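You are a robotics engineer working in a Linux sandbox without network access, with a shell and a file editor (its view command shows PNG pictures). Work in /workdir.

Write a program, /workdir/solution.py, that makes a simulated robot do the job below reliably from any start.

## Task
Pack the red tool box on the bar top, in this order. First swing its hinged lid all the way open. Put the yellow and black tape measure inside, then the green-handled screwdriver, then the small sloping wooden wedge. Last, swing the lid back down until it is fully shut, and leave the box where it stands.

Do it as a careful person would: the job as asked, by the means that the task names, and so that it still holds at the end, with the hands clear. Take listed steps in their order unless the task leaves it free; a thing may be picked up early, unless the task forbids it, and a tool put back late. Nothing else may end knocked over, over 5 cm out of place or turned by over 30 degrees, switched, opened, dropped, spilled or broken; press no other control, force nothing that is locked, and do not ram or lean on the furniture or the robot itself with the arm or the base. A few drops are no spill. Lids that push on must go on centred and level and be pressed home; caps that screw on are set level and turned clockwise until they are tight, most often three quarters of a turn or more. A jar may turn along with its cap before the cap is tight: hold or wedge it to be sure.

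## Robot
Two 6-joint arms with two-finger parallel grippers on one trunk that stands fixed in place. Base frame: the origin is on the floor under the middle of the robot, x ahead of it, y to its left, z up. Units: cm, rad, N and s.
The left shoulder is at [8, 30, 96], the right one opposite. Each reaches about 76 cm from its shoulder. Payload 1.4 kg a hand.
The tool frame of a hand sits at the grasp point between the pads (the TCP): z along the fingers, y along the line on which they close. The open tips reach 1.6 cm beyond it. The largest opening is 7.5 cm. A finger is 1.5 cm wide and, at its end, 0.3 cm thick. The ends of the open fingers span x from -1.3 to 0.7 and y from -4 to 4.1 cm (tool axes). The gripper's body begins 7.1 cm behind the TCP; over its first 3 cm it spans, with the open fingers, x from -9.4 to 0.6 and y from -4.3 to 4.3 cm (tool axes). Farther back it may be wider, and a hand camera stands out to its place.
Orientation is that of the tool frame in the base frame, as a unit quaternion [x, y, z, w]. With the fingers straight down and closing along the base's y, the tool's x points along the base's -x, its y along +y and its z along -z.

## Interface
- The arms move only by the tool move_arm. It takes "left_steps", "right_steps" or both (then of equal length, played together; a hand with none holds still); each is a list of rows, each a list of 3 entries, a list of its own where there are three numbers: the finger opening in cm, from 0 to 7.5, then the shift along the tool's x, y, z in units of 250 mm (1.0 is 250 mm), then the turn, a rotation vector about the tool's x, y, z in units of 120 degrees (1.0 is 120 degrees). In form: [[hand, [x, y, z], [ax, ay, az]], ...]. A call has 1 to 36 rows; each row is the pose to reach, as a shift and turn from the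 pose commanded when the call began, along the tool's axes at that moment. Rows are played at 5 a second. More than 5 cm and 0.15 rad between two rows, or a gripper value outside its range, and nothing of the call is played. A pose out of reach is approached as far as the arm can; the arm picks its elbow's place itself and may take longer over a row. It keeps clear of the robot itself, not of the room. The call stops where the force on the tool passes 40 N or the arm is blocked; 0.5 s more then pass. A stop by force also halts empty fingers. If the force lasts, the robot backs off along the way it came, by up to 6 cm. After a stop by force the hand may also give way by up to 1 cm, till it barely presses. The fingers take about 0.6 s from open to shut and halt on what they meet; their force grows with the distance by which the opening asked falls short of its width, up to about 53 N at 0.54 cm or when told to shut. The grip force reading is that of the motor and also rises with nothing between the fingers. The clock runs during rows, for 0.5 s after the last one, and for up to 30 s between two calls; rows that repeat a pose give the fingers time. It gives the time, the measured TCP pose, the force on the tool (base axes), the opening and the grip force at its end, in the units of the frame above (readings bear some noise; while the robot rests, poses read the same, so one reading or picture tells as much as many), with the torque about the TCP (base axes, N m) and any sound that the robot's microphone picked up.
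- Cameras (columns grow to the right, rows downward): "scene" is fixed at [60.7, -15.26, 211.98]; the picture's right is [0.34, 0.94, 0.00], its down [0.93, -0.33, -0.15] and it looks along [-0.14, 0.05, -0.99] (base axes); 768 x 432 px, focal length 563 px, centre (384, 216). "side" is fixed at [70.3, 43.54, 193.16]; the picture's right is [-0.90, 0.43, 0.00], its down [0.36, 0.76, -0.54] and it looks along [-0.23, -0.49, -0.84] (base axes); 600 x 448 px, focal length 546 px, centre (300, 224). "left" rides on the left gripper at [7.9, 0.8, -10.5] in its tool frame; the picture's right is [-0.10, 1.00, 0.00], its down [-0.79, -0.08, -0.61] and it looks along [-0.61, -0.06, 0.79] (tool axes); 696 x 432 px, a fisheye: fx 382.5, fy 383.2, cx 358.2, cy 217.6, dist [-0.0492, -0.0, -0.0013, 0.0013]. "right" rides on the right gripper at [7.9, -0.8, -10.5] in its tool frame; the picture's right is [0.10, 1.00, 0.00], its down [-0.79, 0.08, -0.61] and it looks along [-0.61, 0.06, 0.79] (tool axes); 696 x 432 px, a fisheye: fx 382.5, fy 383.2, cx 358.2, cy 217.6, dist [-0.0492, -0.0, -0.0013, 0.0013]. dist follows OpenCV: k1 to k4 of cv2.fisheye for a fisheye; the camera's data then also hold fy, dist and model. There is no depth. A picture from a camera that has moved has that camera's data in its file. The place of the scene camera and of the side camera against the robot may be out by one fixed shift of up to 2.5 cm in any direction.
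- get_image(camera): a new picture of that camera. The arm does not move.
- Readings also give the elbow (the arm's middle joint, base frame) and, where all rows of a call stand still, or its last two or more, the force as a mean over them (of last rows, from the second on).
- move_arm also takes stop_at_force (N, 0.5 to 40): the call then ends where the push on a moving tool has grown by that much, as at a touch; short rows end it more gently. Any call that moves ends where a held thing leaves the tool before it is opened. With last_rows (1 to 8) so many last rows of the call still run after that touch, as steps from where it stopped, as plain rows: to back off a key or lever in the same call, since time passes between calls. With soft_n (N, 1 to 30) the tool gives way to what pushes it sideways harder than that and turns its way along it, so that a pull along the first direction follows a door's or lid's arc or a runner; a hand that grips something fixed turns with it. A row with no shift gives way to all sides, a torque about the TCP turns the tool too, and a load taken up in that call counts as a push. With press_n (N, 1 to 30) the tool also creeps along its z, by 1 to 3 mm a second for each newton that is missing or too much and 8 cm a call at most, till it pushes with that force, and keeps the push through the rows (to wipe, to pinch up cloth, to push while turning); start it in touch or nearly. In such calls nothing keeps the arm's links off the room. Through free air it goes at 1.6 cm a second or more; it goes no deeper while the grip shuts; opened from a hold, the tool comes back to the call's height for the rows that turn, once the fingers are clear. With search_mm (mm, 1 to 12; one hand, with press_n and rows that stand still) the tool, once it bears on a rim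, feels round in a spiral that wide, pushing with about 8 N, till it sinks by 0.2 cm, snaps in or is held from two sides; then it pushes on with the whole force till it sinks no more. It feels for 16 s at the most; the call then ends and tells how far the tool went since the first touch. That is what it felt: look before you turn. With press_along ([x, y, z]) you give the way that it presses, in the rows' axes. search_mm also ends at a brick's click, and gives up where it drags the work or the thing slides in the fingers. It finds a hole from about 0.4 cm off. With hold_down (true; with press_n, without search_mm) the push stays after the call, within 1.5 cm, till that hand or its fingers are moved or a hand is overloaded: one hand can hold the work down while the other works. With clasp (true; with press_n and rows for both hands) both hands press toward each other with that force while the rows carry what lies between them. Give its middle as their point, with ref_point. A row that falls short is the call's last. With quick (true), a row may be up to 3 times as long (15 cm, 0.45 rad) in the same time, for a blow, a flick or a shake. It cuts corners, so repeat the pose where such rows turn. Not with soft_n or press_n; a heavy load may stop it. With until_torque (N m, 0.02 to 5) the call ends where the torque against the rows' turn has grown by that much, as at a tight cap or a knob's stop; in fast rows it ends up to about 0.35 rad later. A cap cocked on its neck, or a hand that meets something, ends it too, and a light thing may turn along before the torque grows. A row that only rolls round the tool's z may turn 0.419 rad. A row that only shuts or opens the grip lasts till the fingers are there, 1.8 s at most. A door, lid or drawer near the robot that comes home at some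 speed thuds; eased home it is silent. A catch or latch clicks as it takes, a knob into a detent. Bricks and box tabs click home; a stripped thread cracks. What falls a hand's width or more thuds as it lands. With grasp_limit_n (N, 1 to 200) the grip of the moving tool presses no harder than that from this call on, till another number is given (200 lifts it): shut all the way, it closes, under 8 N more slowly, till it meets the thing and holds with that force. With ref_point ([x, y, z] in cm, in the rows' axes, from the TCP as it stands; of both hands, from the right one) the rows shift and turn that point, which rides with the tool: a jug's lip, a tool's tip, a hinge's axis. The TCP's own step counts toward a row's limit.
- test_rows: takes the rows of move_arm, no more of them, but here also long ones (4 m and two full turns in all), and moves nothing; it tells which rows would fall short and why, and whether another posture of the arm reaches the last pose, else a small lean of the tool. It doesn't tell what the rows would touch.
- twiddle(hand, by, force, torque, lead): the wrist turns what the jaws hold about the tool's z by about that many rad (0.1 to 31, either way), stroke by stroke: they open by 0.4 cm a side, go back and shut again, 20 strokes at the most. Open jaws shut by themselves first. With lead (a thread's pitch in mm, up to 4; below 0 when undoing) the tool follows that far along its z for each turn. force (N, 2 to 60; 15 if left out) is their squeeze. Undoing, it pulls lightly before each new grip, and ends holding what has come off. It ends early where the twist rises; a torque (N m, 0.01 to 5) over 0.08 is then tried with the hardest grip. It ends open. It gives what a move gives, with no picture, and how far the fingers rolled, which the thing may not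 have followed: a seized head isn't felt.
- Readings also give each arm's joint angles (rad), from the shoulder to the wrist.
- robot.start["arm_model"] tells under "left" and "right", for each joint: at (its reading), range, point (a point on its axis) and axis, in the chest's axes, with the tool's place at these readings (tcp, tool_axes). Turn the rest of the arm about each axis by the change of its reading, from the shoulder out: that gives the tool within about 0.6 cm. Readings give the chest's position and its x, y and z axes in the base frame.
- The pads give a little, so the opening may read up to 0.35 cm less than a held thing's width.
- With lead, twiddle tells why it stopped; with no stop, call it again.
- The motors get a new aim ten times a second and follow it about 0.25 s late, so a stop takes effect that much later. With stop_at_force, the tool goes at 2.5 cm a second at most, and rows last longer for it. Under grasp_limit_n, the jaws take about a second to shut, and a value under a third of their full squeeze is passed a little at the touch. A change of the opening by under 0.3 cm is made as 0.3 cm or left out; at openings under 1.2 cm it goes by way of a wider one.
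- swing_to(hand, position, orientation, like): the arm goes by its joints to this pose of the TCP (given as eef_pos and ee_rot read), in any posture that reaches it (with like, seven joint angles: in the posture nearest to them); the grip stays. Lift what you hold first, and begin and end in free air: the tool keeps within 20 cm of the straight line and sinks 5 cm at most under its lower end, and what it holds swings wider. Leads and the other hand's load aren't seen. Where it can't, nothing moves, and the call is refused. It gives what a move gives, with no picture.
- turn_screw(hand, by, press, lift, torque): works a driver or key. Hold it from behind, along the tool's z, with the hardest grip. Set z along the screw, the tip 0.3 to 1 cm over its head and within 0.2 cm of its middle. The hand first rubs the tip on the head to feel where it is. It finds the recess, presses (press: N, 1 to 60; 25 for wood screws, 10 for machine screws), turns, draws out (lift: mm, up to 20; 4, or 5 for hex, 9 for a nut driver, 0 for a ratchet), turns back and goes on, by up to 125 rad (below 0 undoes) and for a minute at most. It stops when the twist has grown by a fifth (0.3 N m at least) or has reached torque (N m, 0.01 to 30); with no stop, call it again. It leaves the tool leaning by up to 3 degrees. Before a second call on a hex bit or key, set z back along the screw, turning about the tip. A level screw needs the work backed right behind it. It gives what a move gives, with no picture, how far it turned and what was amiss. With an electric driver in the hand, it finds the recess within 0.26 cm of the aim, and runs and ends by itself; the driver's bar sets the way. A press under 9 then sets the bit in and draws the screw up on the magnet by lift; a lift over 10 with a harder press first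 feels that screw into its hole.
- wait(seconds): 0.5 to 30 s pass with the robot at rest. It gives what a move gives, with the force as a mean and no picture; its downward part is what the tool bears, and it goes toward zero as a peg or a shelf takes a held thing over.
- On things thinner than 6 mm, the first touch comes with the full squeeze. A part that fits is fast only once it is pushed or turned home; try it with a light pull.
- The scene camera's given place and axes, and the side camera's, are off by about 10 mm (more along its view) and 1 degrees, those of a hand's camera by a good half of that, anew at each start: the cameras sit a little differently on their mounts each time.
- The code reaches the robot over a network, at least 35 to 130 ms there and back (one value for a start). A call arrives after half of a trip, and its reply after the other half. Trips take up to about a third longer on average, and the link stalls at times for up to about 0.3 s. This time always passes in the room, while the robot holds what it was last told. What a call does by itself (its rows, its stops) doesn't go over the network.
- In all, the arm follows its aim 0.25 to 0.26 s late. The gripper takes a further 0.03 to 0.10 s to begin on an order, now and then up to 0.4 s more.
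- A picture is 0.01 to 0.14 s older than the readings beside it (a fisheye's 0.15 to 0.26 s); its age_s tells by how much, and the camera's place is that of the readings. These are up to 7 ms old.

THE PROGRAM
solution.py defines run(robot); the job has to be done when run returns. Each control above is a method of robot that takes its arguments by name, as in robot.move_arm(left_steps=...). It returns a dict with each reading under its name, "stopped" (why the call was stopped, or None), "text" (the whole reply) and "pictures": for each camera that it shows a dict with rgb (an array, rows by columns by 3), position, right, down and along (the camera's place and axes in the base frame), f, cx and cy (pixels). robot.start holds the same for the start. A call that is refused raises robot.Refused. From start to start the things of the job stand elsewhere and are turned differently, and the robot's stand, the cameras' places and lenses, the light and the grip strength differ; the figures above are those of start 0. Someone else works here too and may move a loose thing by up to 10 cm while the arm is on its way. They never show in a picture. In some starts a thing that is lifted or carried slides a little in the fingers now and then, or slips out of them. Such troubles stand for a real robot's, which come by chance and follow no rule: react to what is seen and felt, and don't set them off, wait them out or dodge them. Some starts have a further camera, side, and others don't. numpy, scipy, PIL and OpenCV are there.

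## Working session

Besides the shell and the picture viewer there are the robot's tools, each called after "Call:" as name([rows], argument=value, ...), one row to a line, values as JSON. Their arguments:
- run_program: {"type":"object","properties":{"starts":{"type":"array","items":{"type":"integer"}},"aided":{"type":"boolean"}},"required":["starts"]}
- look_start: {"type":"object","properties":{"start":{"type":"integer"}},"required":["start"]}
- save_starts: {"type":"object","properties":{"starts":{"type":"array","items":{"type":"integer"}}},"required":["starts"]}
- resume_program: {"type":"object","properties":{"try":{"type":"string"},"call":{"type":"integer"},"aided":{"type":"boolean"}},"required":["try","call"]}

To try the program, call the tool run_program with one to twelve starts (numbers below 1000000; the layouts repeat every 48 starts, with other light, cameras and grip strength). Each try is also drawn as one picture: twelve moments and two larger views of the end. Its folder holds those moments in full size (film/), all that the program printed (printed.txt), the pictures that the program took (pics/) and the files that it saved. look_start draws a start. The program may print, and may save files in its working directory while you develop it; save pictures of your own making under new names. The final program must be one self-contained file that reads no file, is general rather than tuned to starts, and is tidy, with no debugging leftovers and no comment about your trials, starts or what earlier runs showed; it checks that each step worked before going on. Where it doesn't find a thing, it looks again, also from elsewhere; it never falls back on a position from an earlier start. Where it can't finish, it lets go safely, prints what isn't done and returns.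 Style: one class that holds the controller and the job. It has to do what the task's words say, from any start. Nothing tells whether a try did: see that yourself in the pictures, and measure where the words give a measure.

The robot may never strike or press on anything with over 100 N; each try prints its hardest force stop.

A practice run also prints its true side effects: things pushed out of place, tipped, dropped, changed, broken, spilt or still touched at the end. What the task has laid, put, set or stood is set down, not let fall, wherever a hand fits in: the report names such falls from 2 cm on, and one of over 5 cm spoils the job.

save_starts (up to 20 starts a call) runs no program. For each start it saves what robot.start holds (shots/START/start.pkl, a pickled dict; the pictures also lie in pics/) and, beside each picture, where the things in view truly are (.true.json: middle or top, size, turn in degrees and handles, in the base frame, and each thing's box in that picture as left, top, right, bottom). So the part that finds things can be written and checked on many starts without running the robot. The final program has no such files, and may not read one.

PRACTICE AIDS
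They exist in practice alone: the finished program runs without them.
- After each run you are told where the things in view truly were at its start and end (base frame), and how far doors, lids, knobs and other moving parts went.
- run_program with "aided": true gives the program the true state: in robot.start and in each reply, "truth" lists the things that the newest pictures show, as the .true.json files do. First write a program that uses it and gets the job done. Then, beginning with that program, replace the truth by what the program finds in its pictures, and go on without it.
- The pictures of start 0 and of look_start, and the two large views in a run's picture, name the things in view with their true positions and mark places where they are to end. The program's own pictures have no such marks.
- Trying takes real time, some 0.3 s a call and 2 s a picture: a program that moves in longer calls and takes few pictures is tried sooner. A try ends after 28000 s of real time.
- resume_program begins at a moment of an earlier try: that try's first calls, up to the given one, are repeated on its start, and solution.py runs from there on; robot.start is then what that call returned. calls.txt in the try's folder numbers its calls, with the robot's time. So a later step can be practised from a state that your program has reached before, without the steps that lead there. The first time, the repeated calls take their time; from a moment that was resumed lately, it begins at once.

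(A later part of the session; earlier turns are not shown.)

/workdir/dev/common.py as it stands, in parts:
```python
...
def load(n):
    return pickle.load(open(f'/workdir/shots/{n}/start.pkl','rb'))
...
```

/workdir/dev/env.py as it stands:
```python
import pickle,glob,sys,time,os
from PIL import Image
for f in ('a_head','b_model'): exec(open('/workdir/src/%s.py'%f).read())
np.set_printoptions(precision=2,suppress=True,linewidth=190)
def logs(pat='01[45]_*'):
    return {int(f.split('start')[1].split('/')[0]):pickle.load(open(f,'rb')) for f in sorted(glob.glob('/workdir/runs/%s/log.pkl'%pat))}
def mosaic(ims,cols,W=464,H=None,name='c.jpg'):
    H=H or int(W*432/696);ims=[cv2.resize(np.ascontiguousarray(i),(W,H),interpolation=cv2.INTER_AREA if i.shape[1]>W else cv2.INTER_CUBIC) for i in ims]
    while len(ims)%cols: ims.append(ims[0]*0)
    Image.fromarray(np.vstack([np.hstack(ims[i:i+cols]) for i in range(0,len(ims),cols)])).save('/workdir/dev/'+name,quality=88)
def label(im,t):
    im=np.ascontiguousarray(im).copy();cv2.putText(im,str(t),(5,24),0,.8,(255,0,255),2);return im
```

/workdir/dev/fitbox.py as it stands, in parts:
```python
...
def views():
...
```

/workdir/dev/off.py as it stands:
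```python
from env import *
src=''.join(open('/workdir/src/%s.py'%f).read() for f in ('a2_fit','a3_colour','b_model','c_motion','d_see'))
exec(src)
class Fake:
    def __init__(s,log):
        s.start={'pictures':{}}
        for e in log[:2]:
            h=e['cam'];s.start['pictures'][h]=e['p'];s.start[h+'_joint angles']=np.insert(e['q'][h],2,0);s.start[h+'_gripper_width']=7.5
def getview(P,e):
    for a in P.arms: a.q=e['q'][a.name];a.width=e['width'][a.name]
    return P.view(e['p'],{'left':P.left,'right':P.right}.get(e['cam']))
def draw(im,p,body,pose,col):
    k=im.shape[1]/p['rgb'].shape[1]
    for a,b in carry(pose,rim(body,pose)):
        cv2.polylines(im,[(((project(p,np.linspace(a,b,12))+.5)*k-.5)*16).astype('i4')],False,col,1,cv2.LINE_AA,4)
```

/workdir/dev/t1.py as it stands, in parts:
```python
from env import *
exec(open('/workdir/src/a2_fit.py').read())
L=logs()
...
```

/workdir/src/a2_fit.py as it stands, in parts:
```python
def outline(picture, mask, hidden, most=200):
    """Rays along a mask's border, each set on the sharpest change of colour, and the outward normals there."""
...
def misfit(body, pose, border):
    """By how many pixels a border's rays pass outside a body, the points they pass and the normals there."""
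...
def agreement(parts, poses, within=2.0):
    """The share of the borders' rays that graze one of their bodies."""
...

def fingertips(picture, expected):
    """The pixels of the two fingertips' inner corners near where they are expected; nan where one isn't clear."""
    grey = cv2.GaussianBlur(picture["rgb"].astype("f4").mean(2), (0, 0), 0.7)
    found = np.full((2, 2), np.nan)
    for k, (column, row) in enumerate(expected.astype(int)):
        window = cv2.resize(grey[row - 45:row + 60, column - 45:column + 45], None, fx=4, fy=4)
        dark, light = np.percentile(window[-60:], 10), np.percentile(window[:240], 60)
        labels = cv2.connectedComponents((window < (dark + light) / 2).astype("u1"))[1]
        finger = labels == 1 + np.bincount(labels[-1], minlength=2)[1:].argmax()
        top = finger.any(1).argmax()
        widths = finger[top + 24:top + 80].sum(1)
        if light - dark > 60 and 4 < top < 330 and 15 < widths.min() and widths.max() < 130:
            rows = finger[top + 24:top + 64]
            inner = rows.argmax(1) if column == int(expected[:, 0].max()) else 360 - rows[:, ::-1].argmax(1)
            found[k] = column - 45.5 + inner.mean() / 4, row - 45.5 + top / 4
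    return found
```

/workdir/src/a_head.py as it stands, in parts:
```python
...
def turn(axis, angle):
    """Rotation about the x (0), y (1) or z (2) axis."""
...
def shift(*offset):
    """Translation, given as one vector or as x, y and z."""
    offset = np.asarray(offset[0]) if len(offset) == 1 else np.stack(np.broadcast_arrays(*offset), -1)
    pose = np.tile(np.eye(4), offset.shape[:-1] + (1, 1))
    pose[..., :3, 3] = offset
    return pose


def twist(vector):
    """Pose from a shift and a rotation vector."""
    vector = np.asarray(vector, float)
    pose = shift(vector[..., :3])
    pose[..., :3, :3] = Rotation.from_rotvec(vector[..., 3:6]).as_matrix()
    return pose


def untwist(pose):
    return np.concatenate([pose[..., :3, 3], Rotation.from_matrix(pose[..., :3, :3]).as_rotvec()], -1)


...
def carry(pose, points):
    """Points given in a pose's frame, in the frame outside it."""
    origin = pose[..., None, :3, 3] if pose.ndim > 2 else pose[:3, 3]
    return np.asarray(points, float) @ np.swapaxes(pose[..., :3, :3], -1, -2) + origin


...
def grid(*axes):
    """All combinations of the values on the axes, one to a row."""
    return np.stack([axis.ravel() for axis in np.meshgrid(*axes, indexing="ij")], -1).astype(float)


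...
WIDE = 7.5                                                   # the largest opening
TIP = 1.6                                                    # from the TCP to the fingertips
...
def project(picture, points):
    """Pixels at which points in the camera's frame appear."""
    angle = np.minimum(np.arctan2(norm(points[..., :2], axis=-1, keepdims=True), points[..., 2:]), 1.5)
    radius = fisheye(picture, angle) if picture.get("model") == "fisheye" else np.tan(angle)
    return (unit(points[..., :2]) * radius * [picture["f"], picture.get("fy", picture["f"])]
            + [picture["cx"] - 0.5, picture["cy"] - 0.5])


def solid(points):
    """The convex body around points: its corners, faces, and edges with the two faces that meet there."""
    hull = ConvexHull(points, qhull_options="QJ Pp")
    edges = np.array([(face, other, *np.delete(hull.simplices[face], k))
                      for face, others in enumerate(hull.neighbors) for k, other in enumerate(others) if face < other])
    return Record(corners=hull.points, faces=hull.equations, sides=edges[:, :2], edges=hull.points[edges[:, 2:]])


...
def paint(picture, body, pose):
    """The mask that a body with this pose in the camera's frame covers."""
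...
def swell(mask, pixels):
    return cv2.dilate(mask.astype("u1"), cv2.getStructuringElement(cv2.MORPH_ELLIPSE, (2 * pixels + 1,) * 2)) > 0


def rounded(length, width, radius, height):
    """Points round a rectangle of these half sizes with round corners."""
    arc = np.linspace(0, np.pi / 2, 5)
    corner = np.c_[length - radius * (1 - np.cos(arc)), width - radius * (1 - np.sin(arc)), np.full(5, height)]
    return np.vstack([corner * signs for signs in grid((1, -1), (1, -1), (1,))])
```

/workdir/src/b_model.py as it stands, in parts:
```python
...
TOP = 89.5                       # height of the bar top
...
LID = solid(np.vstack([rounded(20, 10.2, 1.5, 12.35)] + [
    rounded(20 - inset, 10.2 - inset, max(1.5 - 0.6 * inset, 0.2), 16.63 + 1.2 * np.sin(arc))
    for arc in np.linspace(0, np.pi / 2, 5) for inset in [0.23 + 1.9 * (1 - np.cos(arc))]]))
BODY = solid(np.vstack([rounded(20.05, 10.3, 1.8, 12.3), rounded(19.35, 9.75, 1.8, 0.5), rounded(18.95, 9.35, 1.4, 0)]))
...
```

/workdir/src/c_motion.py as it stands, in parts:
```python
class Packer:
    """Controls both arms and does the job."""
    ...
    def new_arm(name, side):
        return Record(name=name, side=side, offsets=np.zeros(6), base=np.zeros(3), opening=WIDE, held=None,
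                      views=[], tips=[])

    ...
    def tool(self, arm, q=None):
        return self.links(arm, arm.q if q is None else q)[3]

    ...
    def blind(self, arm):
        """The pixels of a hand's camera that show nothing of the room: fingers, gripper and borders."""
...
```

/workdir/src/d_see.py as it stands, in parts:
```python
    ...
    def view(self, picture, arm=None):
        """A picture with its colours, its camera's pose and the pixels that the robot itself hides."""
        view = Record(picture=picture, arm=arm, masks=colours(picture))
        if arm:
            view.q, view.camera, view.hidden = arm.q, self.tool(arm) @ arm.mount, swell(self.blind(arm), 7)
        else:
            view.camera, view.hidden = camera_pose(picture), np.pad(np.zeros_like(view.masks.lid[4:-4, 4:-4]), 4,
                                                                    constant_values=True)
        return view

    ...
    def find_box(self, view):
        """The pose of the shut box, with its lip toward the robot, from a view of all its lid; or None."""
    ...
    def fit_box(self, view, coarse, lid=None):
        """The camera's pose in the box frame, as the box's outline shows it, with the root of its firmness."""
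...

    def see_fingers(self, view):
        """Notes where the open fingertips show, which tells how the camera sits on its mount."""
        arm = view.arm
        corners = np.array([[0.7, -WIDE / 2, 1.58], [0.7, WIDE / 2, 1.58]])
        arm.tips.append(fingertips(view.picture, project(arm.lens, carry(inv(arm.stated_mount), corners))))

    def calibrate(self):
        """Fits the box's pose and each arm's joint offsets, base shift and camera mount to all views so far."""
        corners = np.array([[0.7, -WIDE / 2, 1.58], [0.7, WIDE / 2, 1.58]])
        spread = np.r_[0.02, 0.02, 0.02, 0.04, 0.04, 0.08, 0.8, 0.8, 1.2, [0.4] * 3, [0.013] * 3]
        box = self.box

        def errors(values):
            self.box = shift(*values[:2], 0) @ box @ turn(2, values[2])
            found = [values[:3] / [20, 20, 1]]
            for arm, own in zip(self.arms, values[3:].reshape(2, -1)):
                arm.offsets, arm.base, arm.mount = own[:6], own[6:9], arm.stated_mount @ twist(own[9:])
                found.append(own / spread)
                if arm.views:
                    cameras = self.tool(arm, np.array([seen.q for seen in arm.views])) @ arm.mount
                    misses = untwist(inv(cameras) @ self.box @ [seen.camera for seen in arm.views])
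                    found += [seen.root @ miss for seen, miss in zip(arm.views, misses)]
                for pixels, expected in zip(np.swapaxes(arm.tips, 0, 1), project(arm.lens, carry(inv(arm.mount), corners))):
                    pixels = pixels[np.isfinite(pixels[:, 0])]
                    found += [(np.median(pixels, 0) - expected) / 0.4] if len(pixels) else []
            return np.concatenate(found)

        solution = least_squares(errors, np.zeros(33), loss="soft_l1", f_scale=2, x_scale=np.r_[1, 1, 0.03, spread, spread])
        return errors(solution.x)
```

```bash
cd /workdir/src; python - <<'E'
s=open('d_see.py').read()
s=s.replace('''swell(self.blind(arm), 7)
''','''swell(self.blind(arm), 7)
            if arm.width > WIDE - 0.05:
                arm.brightest = np.maximum(arm.brightest, cv2.GaussianBlur(picture["rgb"].astype("f4").mean(2), (0, 0), 0.8))
''')
a=s.index('    def see_fingers');b=s.index('    def calibrate')
s=s[:a]+s[b:]
s=s.replace('''        corners = np.array([[0.7, -WIDE / 2, 1.58], [0.7, WIDE / 2, 1.58]])
''','''        corners = np.array([[0.55, -WIDE / 2, TIP], [0.55, WIDE / 2, TIP]])
        tips = [fingertips(arm.brightest, project(arm.lens, carry(inv(arm.stated_mount), corners))) for arm in self.arms]
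''')
s=s.replace("for arm, own in zip(self.arms, values[3:].reshape(2, -1)):","for arm, own, pixels in zip(self.arms, values[3:].reshape(2, -1), tips):")
a=s.index('                for pixels, expected');b=s.index('            return np.concatenate(found)')
s=s[:a]+"                found.append(np.nan_to_num(pixels - project(arm.lens, carry(inv(arm.mount), corners))).ravel() / 0.4)\n"+s[b:]
open('d_see.py','w').write(s)
s=open('a2_fit.py').read()
s=s.replace("def fingertips(picture, expected)","def fingertips(grey, expected)").replace('''    grey = cv2.GaussianBlur(picture["rgb"].astype("f4").mean(2), (0, 0), 0.7)
''','')
open('a2_fit.py','w').write(s)
s=open('c_motion.py').read()
s=s.replace("views=[], tips=[])","views=[], brightest=0)")
open('c_motion.py','w').write(s)
E
cd ../dev; cat > t2.py <<'E'
from off import *
L=logs();out={}
for n in L:
    t0=time.time();log=L[n];P=Packer(Fake(log));tb=log[-1]['truth']['tool box']['centre']
    B=[P.find_box(getview(P,e)) for e in log[:4] if e['tag'] in('fixed','park')]
    P.box=[b for b in B[2:]+B[1::-1] if b is not None][0];s=''
    for e in log:
        if e['tag'] in('box','park'):
            v=getview(P,e);r=P.fit_box(v,30 if len(v.arm.views)<2 else 12);s+=' %s%.2f/%d'%(e['cam'][0],*r.good)
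            if r.good[0]>.5 and r.good[1]>15 and r.tries>50:
                v.arm.views.append(r)
                if len(v.arm.views) in (2,4): res=P.calibrate()
    res=P.calibrate()
    b=P.box
    print(n,'   box',b[:2,3]-tb[:2],'%.2f'%np.degrees(np.arctan2(b[1,0],b[0,0])),'rms %.2f max %.1f'%(np.sqrt(np.mean(res**2)),abs(res).max()),'%.1fs'%(time.time()-t0),[len(a.views) for a in P.arms])
    for a in P.arms:
        E=np.array([untwist(inv(P.tool(a,v.q)@a.mount)@P.box@v.camera) for v in a.views])
        print('   ',np.degrees(a.offsets).round(1),a.base.round(1),untwist(inv(a.stated_mount)@a.mount)*[1,1,1,57,57,57],np.median(abs(E),0)*[1,1,1,57,57,57])
    out[n]=dict(box=P.box,arms={a.name:(a.offsets,a.base,a.mount) for a in P.arms})
pickle.dump(out,open('cal.pkl','wb'))
E
python t2.py
```

```text
50    box [0.17 0.05] 29.77 rms 1.20 max 4.6 5.0s [7, 7]
    [ 0.1  0.8 -0.5 -0.1  2.5 -2.2] [-0.1 -0.7 -0.2] [-0.53 -0.43  0.31 -0.55  0.38  0.27] [0.45 0.38 0.22 0.44 0.46 0.34]
    [-0.1 -0.5 -0.2 -0.3  0.8  1.1] [ 0.1  0.7 -0.5] [ 0.16 -0.3   0.28 -0.6  -0.5  -0.59] [0.26 0.25 0.06 0.4  0.32 0.12]
51    box [-0.24 -0.29] 29.76 rms 0.91 max 3.4 4.3s [7, 7]
    [-0.4  0.7  0.1  0.7 -1.4  2.5] [ 0.2 -0.1  0.1] [ 0.07 -0.43  0.35 -0.32 -0.26  0.24] [0.24 0.18 0.19 0.3  0.31 0.08]
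    [ 0.1 -0.5  0.1 -0.9  0.3 -1. ] [-0.2  0.1 -0.4] [ 0.11 -0.34 -1.36 -0.04 -0.1  -0.3 ] [0.3  0.21 0.2  0.24 0.34 0.18]
55    box [-0.86 -0.17] 29.44 rms 1.14 max 4.8 3.6s [7, 7]
    [ 0.1 -0.3 -0.  -0.1 -1.6 -0.7] [-0.6 -0.1 -0.3] [-0.33 -0.3   0.   -0.77  0.68  0.86] [0.2  0.15 0.24 0.17 0.28 0.2 ]
    [-1.2  0.1 -0.9  4.2 -3.5  1.7] [ 0.6  0.1 -1. ] [-0.1  -0.55 -0.92 -0.28  0.27 -0.26] [0.17 0.14 0.2  0.13 0.18 0.12]
57    box [-0.36  0.37] 30.46 rms 1.02 max 3.7 2.9s [7, 7]
    [-0.2 -0.1  1.   1.4  0.8  0. ] [ 0.3 -0.4  0. ] [-0.39 -0.61 -0.2  -0.48  0.51  0.25] [0.13 0.41 0.17 0.6  0.36 0.28]
    [ 0.6 -0.5 -0.4 -1.1  1.1  1.6] [-0.3  0.4 -0.6] [ 0.58 -0.36  0.23 -0.27 -0.45  0.03] [0.18 0.45 0.18 0.43 0.15 0.29]
58    box [-0.48 -0.19] 30.31 rms 1.07 max 3.9 3.3s [7, 7]
    [-1.3 -0.5  0.1  2.4 -2.2  6.1] [ 0.6 -0.3 -0.6] [ 0.17 -0.69  0.61 -0.49 -0.04 -0.28] [0.24 0.06 0.09 0.18 0.32 0.45]
    [ 0.1 -0.3 -0.2 -0.8  0.4  0.7] [-0.6  0.3 -0.6] [ 0.32  0.16 -0.55 -0.11 -0.11 -0.14] [0.16 0.31 0.2  0.31 0.14 0.19]
63    box [-1.08 -1.03] 28.81 rms 0.95 max 2.9 3.3s [7, 6]
    [ 1.5  0.1 -0.6 -2.3  2.5 -0. ] [-1.2 -0.8 -0.3] [ 0.06 -0.59 -1.16 -0.95 -0.46  0.96] [0.25 0.31 0.12 0.26 0.23 0.11]
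    [-0.8 -0.3  0.9  5.3  1.4  0.2] [ 1.2  0.8 -0.6] [ 0.31  0.07  0.37 -0.88 -0.35 -0.02] [0.42 0.08 0.12 0.18 0.52 0.16]
74    box [-1.25 -0.55] 29.41 rms 0.98 max 3.8 3.2s [6, 7]
    [ 0.4  0.3 -0.6  1.2  0.1  1.2] [-0.5 -0.2 -0.4] [ 0.29 -0.06  0.66 -1.09 -0.1   0.7 ] [0.21 0.21 0.17 0.29 0.32 0.13]
    [-0.6 -0.6 -0.2  4.2 -0.3  1. ] [ 0.5  0.2 -0.9] [ 0.2   0.4   0.77 -0.1   0.31  0.4 ] [0.29 0.26 0.17 0.25 0.31 0.17]
75    box [-2.15 -0.26] 29.46 rms 0.96 max 3.5 3.1s [6, 7]
    [-0.1 -0.8  1.8  3.1 -1.4 -0.2] [ 0.1 -0.3 -0.2] [-0.22 -0.2  -0.46 -1.08 -1.37 -0.01] [0.26 0.16 0.1  0.23 0.3  0.14]
    [ 0.2 -0.2 -0.8  5.2  1.   0.7] [-0.1  0.3 -1.2] [-0.21  0.15 -0.36 -0.52  0.16 -0.49] [0.35 0.4  0.17 0.59 0.48 0.1 ]
87    box [-0.23  0.75] 30.38 rms 1.04 max 4.3 3.9s [6, 7]
    [ 0.3 -0.4 -0.  -0.4  3.1  1.6] [-0.3 -0.3 -0.5] [ 0.19 -0.29 -0.52 -0.21  0.01 -0.04] [0.23 0.12 0.07 0.13 0.34 0.44]
    [-0.4 -0.1 -0.6  0.7 -3.4  2.4] [ 0.3  0.3 -1. ] [-0.1  -0.18  0.14 -0.7  -0.01 -0.54] [0.15 0.14 0.11 0.29 0.25 0.23]
90    box [-0.49 -0.33] 29.48 rms 0.98 max 2.9 3.6s [7, 7]
    [ 0.2 -0.1 -1.5  0.3  0.4 -1.9] [-0.5 -0.4 -1. ] [ 0.36  0.36  1.16 -0.95  0.12  0.24] [0.13 0.12 0.07 0.15 0.1  0.08]
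    [-0.9 -0.1 -0.1  3.4 -1.7  0.7] [ 0.5  0.4 -0.9] [ 0.25  0.31 -0.74 -0.1  -0.48 -0.39] [0.24 0.19 0.16 0.27 0.28 0.17]
92    box [-0.85  0.6 ] 30.73 rms 0.86 max 3.3 3.8s [6, 7]
    [-1.2 -0.6  0.8  3.9 -1.2 -1. ] [ 0.8 -0.3 -0.3] [-0.21 -0.67 -0.86 -1.12 -0.12  0.24] [0.27 0.11 0.07 0.08 0.34 0.29]
    [ 0.6 -0.4 -0.8 -1.3 -0.7  0.1] [-0.8  0.3 -0.8] [ 0.47  0.11 -0.61 -0.3   0.28 -0.25] [0.25 0.2  0.1  0.28 0.34 0.21]
95    box [-0.48 -0.2 ] 29.96 rms 1.49 max 8.1 3.2s [6, 7]
    [-0.6  0.2 -0.6  3.  -1.  -1.7] [ 0.  -0.6 -0.3] [ 0.18  0.09 -0.9   0.21  0.44  0.25] [0.18 0.15 0.08 0.26 0.2  0.11]
    [-0.6  0.1 -0.6  1.2 -0.5 -4.6] [-0.   0.6 -0.8] [-0.41 -0.62 -0.43 -0.67  0.23 -0.06] [0.09 0.38 0.17 0.47 0.31 0.5 ]
```

```bash
cd /workdir/dev; cat >> off.py <<'E'
def packer(n,log):
    P=Packer(Fake(log));c=pickle.load(open('/workdir/dev/cal.pkl','rb'))[n];P.box=c['box']
    for a in P.arms: a.offsets,a.base,a.mount=c['arms'][a.name]
    return P
def tint(v):
    im=v.picture['rgb'].copy();m=v.masks
    for k,c in (('lid',(255,0,0)),('dark',(0,0,120)),('green',(0,255,0)),('wood',(255,0,255)),('yellow',(255,255,0))): im[getattr(m,k)]=c
    im[v.hidden]//=2
    return im
E
cat > t5.py <<'E'
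from off import *
L=logs();ims=[]
for k,n in enumerate(L):
    P=packer(n,L[n])
    for e in L[n]:
        if e['tag']==('close pine wedge','inspect pine wedge')[k%2] or (e['tag']=='park' and e['cam']=='left') :
            ims.append(label(tint(getview(P,e)),n))
mosaic(ims[:24],4,480)
E
python t5.py
```

```text
(no output)
```

View /workdir/dev/c.jpg

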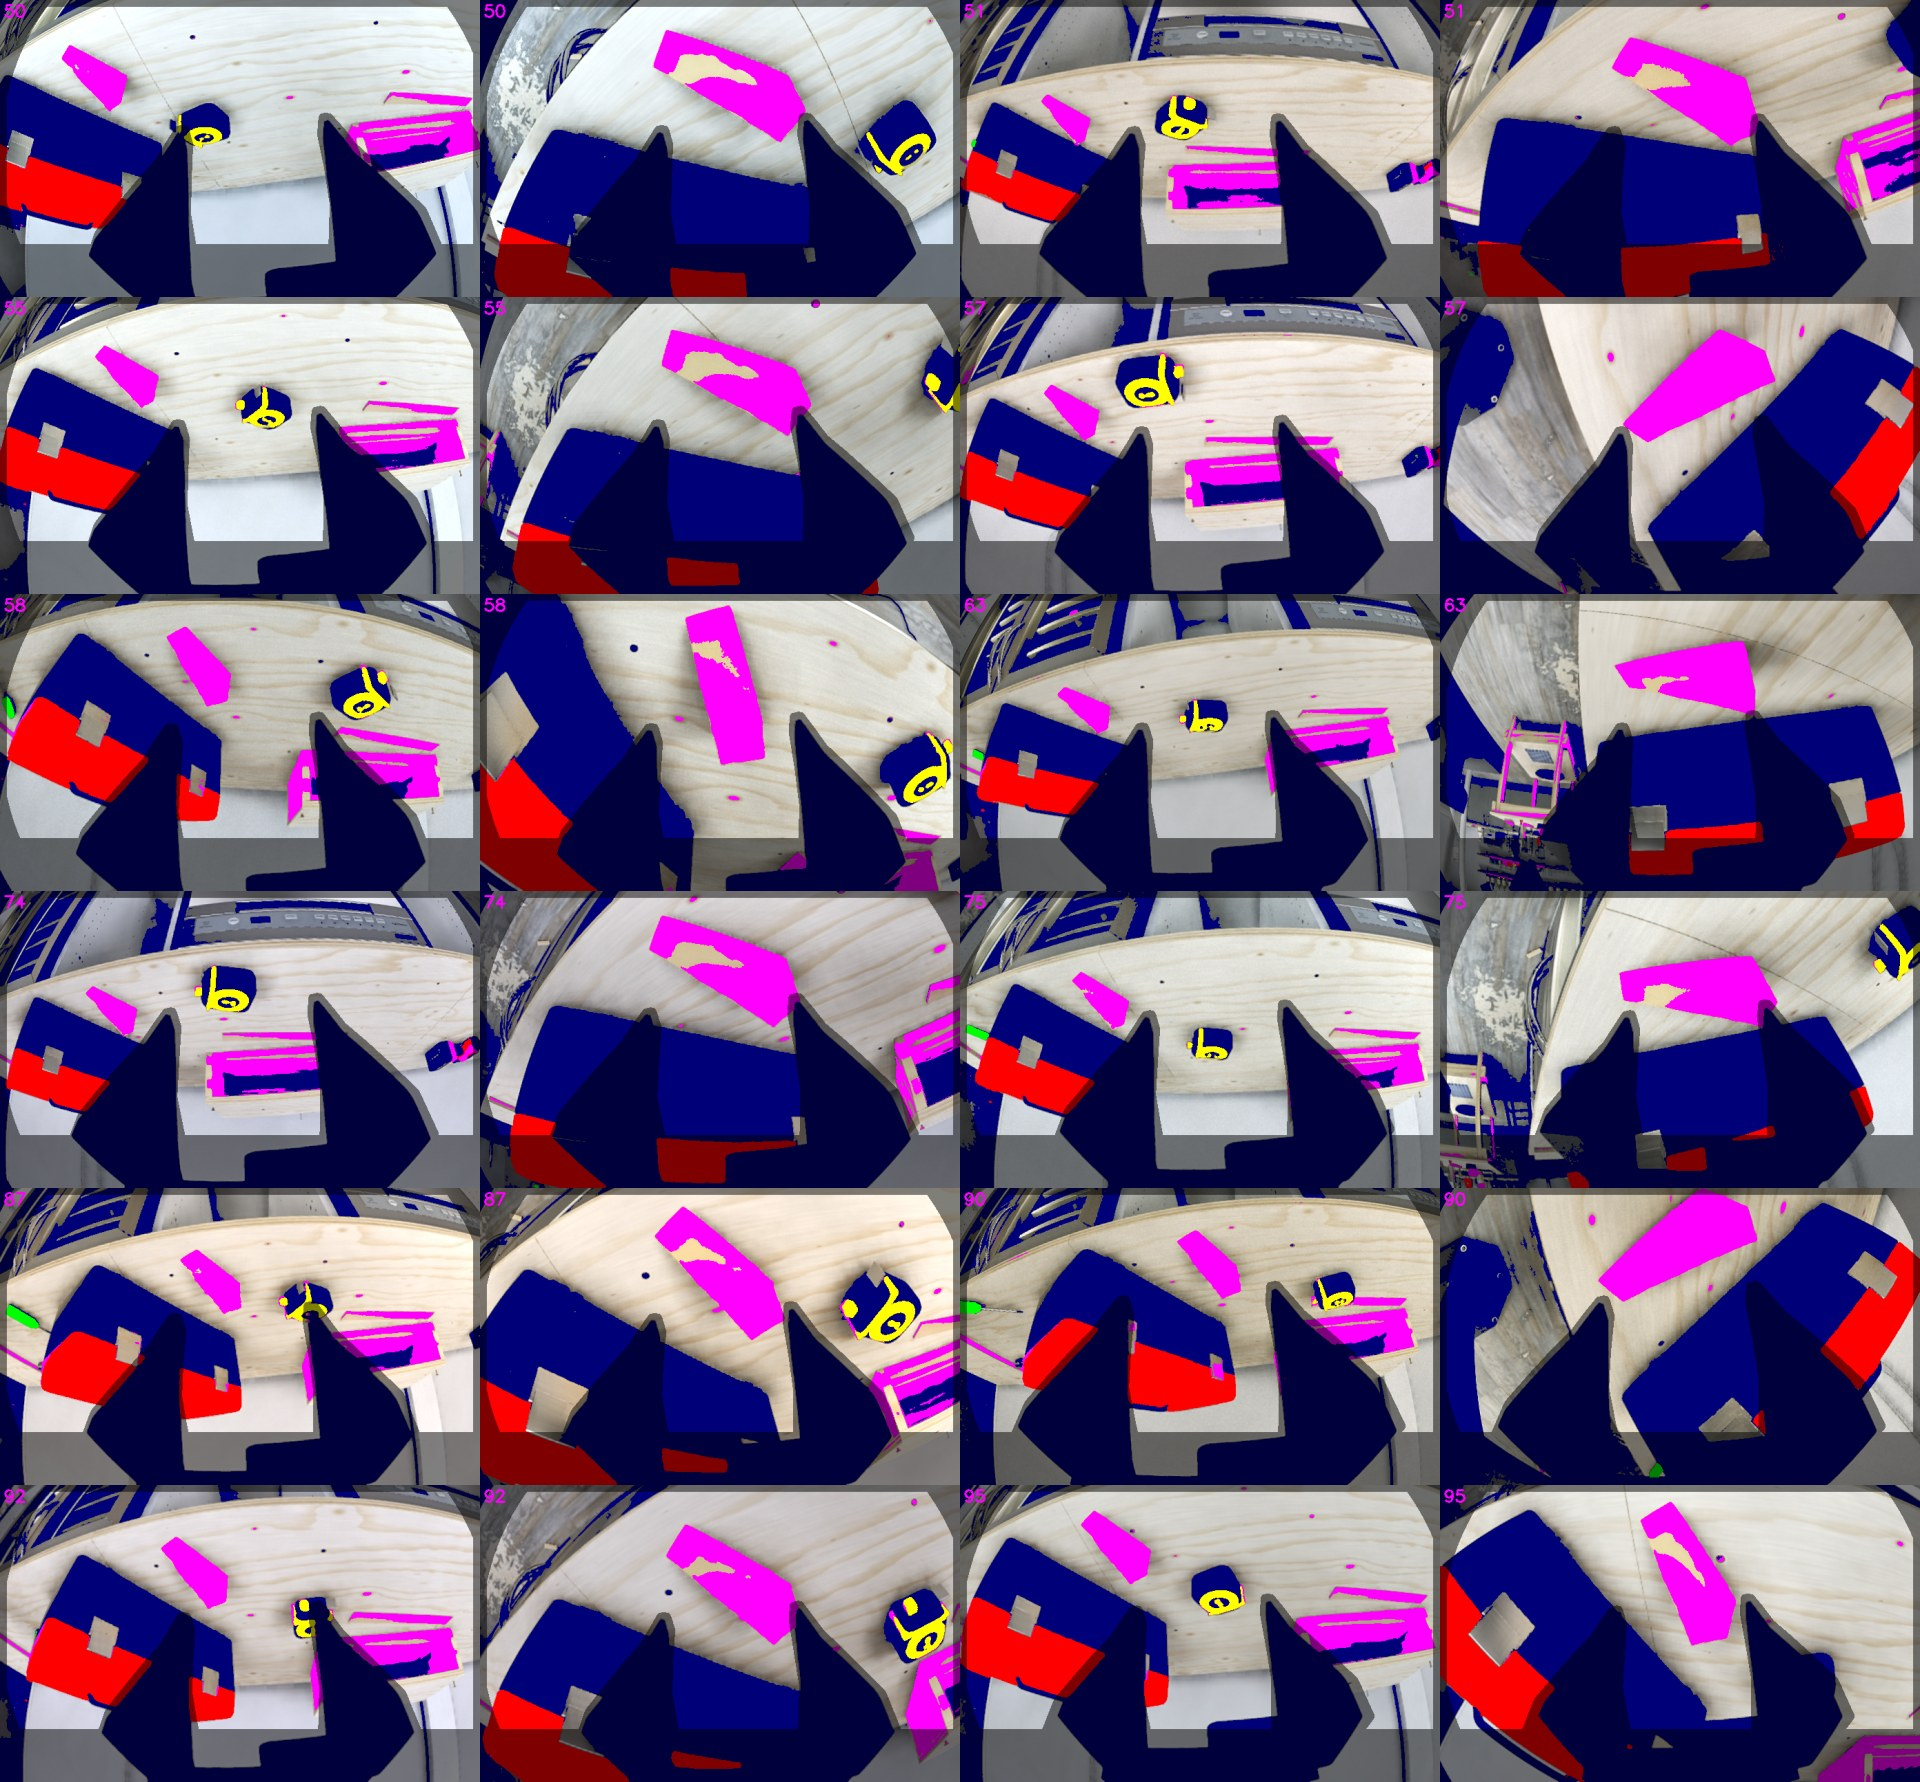

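```bash
cd /workdir/dev; cat > t6.py <<'E'
from off import *
L=logs()
def circle(r,n=24):
    a=np.arange(n)*2*np.pi/n;return np.c_[np.cos(a),np.sin(a)]*r/np.cos(np.pi/n)**.67
def disc(x,r,z): return solid(np.vstack([np.c_[circle(r)+[x,0],np.full(24,z+d)] for d in (0,-.03)]))
def tape(s):
    a,b,c,r,rv,x0,xr,R,rh,zr,b0,b1,bw,bz=s
    case=solid(np.vstack([rounded(a-i,b-i,max(r-i,.05),w*(c-rv+rv*np.sin(t))) for t in np.linspace(0,np.pi/2,4) for i in [rv*(1-np.cos(t))] for w in(1,-1)])+[x0,0,0])
    return [(case,'both',1),(disc(xr,R,zr),'yellow',1),(disc(xr,rh,zr),'yellow',-1),(solid(grid((b0,b1),(-bw,bw),(-bz,bz))),'yellow',1),(solid(grid((b0,b1),(-bw,bw),(bz-.2,bz))),'yellow',1)]
def screw(s):
    x0,x1,x2,r,r2=s
    return [(solid(np.vstack([np.c_[np.full(12,x),circle(q,12)] for x,q in((x0,r),(x1,r),(x2,r2))])),'green',1)]
def wedge(s):
    a,b,c,t=s
    return [(solid([(x,y,z) for x,z in((-a,-2.5),(a,-2.5),(a,c),(-a,-2.5+t)) for y in(-b,b)]),'wood',1)]
CF={'tape measure':(tape,[3.7,3.4,2.1,1.2,1.,0,0,3,1.85,2.2,2.7,3,3.6,2.2]),'cross head screwdriver':(screw,[-11,-2.2,-1,1.28,.6]),'pine wedge':(wedge,[5.5,1.8,2.5,.1])}
nm=sys.argv[1];nm=[k for k in CF if nm in k][0];mk,s=CF[nm];s=np.array(s,float);V=[]
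for n in L:
    P=packer(n,L[n])
    for e in L[n]:
        if nm in e['tag']:
            v=getview(P,e);t=e['truth'][nm];tb=np.array(e['truth']['tool box']['centre'])
            O=P.box@turn(2,radians(-30))@shift(np.array(t['centre'])-[*tb[:2],TOP])@turn(2,radians(t['yaw']))
            F=mk(s);near=swell(paint(v.picture,F[0][0],inv(v.camera)@O),40)
            v.masks.both=v.masks.dark|swell(v.masks.yellow,1)
            B={k:outline(v.picture,getattr(v.masks,k),v.hidden|~near,250) for k in set(f[1] for f in F)}
            V.append(Record(n=n,v=v,O=O,B=B,x=np.zeros(6)))
def parts(F,B): return [(b,B[k] if sg>0 else Record(rays=B[k].rays,normals=-B[k].normals,focal=B[k].focal)) for b,k,sg in F]
def pose(w,x):
    c=w.O[:3,3];return inv(w.v.camera)@shift(c)@twist(x)@shift(-c)@w.O
SP=[2,2,1,.012,.012,.1]
def refit(F,coarse):
    for w in V: w.x=fit(lambda x:[pose(w,x)]*len(F),SP,parts(F,w.B),coarse,14,w.x)[0]
def res(F,w,x): return np.concatenate([misfit(b,pose(w,x),o)[0] for b,o in parts(F,w.B)])
refit(mk(s),25);s0=s.copy()
for it in range(8):
    F=mk(s);mods=[mk(s+.01*e) for e in np.eye(len(s))];H=np.eye(len(s))*30.;g=(s-s0)*30.
    for w in V:
        r=res(F,w,w.x);W=1/(1+(r/1.5)**2)**2/4
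        Js=np.array([(res(m,w,w.x)-r)/.01 for m in mods]).T;Jv=np.array([(res(F,w,w.x+e*1e-4)-r)/1e-4 for e in np.eye(6)]).T
        W*=(abs(Js).max(1)<100)&(abs(Jv).max(1)<2000)
        pr=np.diag(np.power([2,2,.3,.012,.012,.03],-2.));A=Jv.T@(Jv*W[:,None])+pr;Bm=Js.T@(Jv*W[:,None])
        H+=Js.T@(Js*W[:,None])-Bm@np.linalg.solve(A,Bm.T);g+=Js.T@(W*r)-Bm@np.linalg.solve(A,Jv.T@(W*r)+pr@w.x)
    s=s-np.clip(np.linalg.solve(H,g),-.3,.3);refit(mk(s),3);print(s)
F=mk(s);X=np.array([w.x for w in V])*[1,1,1,57,57,57];print('mean',X.mean(0),'sd',X.std(0));print(np.array([agreement(parts(F,w.B),[pose(w,w.x)]*len(F)) for w in V]))
ims=[]
for w in V[::len(V)//8][:8]:
    im=cv2.resize(w.v.picture['rgb'],None,fx=2,fy=2,interpolation=cv2.INTER_CUBIC)
    for (b,_,_),c in zip(F,((0,255,255),(255,0,0),(255,0,0),(0,0,255),(255,0,255))): draw(im,w.v.picture,b,pose(w,w.x),c)
    c=(project(w.v.picture,carry(pose(w,w.x),F[0][0].corners.mean(0)))*2).astype(int);ims.append(np.pad(im,((240,240),(240,240),(0,0)))[c[1]:c[1]+480,c[0]:c[0]+480])
mosaic(ims,4,480,480,name='c_%s.jpg'%sys.argv[1])
E
for k in tape screw wedge; do python t6.py $k | tail -5; done; python -c "
from PIL import Image;import numpy as np
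Image.fromarray(np.vstack([np.array(Image.open('c_tape.jpg')),np.array(Image.open('c_screw.jpg'))[:480],np.array(Image.open('c_wedge.jpg'))[:480]])).resize((1600,1600)).save('c.jpg',quality=88)"
```

```text
[3.94 3.52 2.14 1.67 0.73 0.   0.01 3.03 1.85 2.33 2.66 3.01 3.56 2.22]
[3.95 3.52 2.14 1.69 0.74 0.01 0.02 3.03 1.85 2.33 2.66 3.01 3.56 2.21]
[3.96 3.52 2.15 1.7  0.74 0.03 0.02 3.02 1.85 2.33 2.66 3.02 3.56 2.21]
mean [ 0.   -0.33  0.02  0.22 -0.15 -0.48] sd [0.18 0.26 0.22 0.21 0.3  0.62]
[0.62 0.64 0.6  0.57 0.58 0.55 0.6  0.58 0.62 0.61 0.61 0.59 0.58 0.6  0.64 0.54 0.53 0.57 0.58 0.65 0.54 0.58 0.65 0.73]
[-10.75  -2.53  -0.93   1.27   0.63]
[-10.74  -2.53  -0.92   1.27   0.63]
[-10.74  -2.54  -0.92   1.27   0.63]
mean [ 0.17  0.41 -0.03 -0.04  0.08  0.2 ] sd [0.32 0.24 0.34 0.17 0.19 0.83]
[0.9  0.94 0.57 0.97 0.95 0.82 0.81 0.8  0.59 0.97 0.98 0.98 0.96 0.94 0.83 0.93 0.96 0.68 0.96 0.91 0.93 0.97 0.96 0.92 0.95 0.87 0.88 0.97 0.97 0.77 0.8  0.77 0.98 0.83 0.91 0.94]
[5.4  1.76 2.44 0.02]
[ 5.4   1.76  2.44 -0.02]
[5.4  1.76 2.44 0.02]
mean [ 0.07 -0.36 -0.02  0.04  0.02 -0.22] sd [0.15 0.14 0.14 0.08 0.08 0.27]
[0.59 0.63 0.68 0.65 0.63 0.64 0.95 0.6  0.97 0.69 0.76 0.81 0.61 0.62 0.74 0.65 0.89 0.64 0.88 0.61 0.93 0.69 0.64 0.58]
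```

View /workdir/dev/c.jpg

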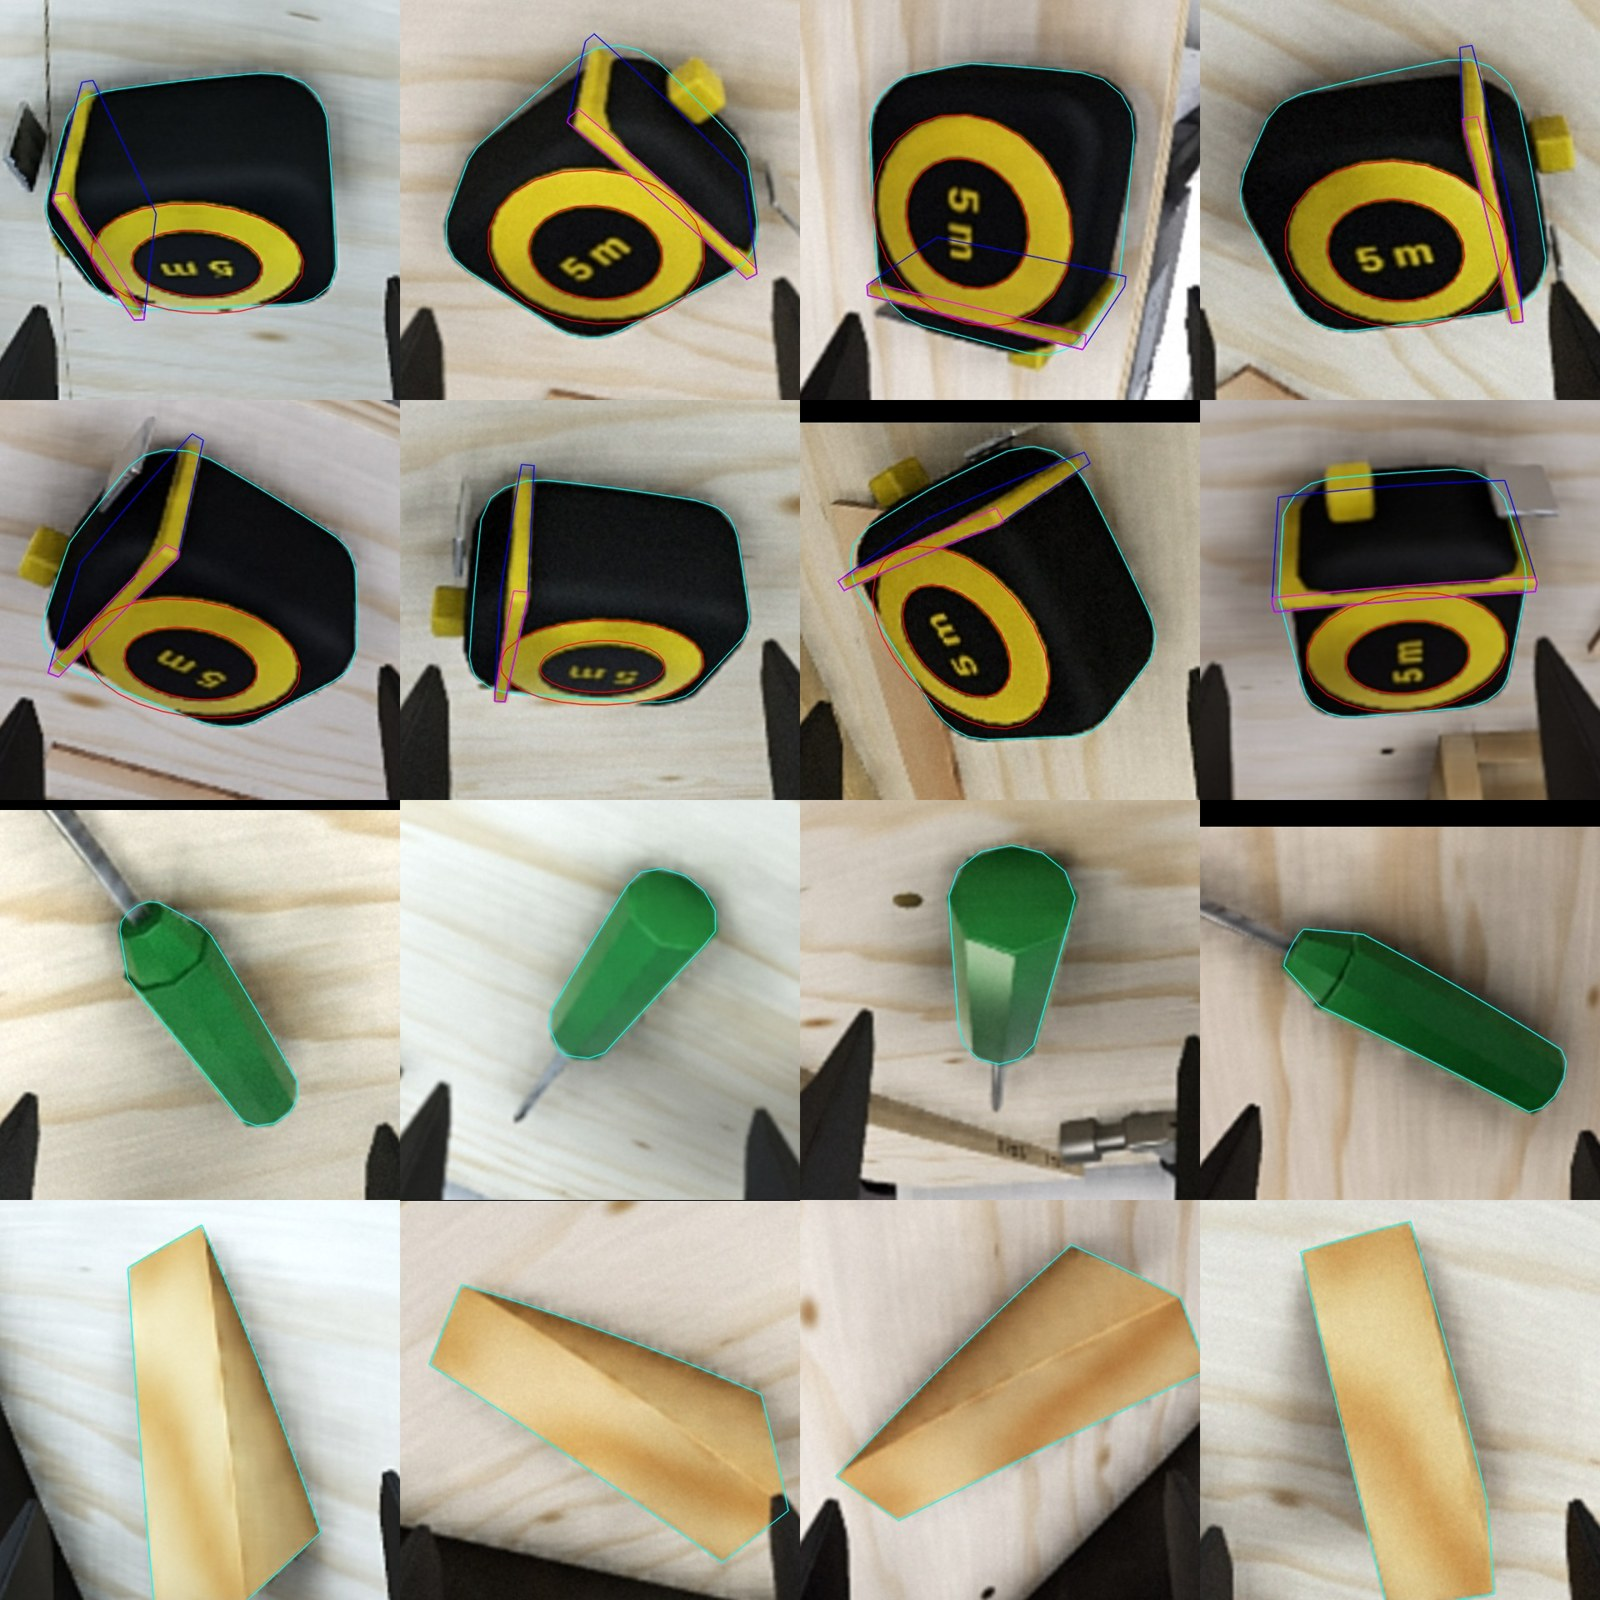

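```bash
cd /workdir/dev; cat > t7.py <<'E'
from off import *
import off
L=logs();sc=float(sys.argv[1])
off.LID=solid(LID.corners*sc);off.BODY=solid(BODY.corners*sc);out={};S=[]
for n in L:
    log=L[n];P=Packer(Fake(log));tb=log[-1]['truth']['tool box']['centre']
    P.box=shift(*tb[:2],TOP)@turn(2,radians(30))
    for e in log:
        if e['tag'] in('box','park'):
            v=getview(P,e);r=P.fit_box(v,30 if len(v.arm.views)<2 else 12)
            if r.good[0]>.5 and r.good[1]>15 and r.tries>50:
                v.arm.views.append(r)
                if len(v.arm.views) in (2,): res=P.calibrate()
    res=P.calibrate();b=P.box
    S.append(np.r_[b[:2,3]-tb[:2],np.sqrt(np.mean(res**2)),[x for a in P.arms for x in np.r_[np.degrees(a.offsets),a.base,untwist(inv(a.stated_mount)@a.mount)*[1,1,1,57,57,57]]]])
    out[n]=dict(box=P.box,arms={a.name:(a.offsets,a.base,a.mount) for a in P.arms})
S=np.array(S);print(sc,S.mean(0)[:3]);print(S.mean(0)[3:].reshape(2,-1));print(S.std(0)[3:].reshape(2,-1))
pickle.dump(out,open('cal%s.pkl'%sys.argv[1],'wb'))
E
python t7.py 1.0 & python t7.py 1.015; wait; python t7.py 1.03 & (cp cal1.015.pkl cal.pkl; python t6.py wedge | tail -3 | head -2; python t6.py screw | tail -3| head -2); wait
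```

```text
1.015 [ 0.08 -0.06  1.  ]
[[-0.48  0.09  0.24  0.67 -0.18 -0.05 -0.04 -0.15  0.13  0.   -0.27 -0.12 -0.46 -0.17  0.27]
 [-0.45 -0.07 -0.09  1.12 -0.43  0.35  0.04  0.15 -0.27  0.13 -0.05 -0.28 -0.19 -0.05 -0.19]]
[[1.07 0.46 0.64 1.83 1.63 2.54 0.56 0.39 0.29 0.24 0.31 0.72 0.39 0.67 0.36]
 [0.59 0.21 0.41 2.48 1.61 1.76 0.56 0.39 0.18 0.27 0.32 0.6  0.26 0.28 0.26]]
1.0 [-0.71 -0.09  1.14]
[[-0.17 -0.16  0.16  1.07 -0.02  0.22 -0.06 -0.39 -0.3  -0.01 -0.32 -0.09 -0.65 -0.07  0.29]
 [-0.28 -0.29 -0.24  1.6  -0.4   0.37  0.06  0.39 -0.76  0.13 -0.09 -0.27 -0.37 -0.06 -0.21]]
[[0.73 0.39 0.87 1.7  1.7  2.32 0.54 0.25 0.29 0.25 0.31 0.69 0.38 0.52 0.36]
 [0.56 0.25 0.45 2.45 1.61 1.73 0.54 0.25 0.19 0.28 0.33 0.6  0.27 0.29 0.27]]
[ 5.51  1.79  2.53 -0.01]
mean [-0.38 -0.18 -0.01  0.01  0.03  0.07] sd [0.14 0.13 0.2  0.16 0.07 0.76]
[-10.87  -2.5   -0.85   1.3    0.64]
mean [-0.16 -0.02  0.01 -0.03  0.07  0.22] sd [0.3  0.23 0.3  0.19 0.18 0.8 ]
1.03 [ 0.84 -0.03  1.07]
[[-0.58  0.29  0.49  0.1  -0.21 -0.16 -0.03  0.17  0.63 -0.   -0.23 -0.15 -0.3  -0.17  0.26]
 [-0.54  0.14  0.07  0.62 -0.45  0.36  0.03 -0.17  0.21  0.12  0.   -0.3   0.   -0.02 -0.18]]
[[1.07 0.58 0.65 2.   1.66 2.51 0.55 0.39 0.36 0.24 0.31 0.76 0.37 0.68 0.36]
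 [0.59 0.3  0.49 2.43 1.62 1.71 0.55 0.39 0.19 0.27 0.31 0.6  0.25 0.27 0.26]]
```

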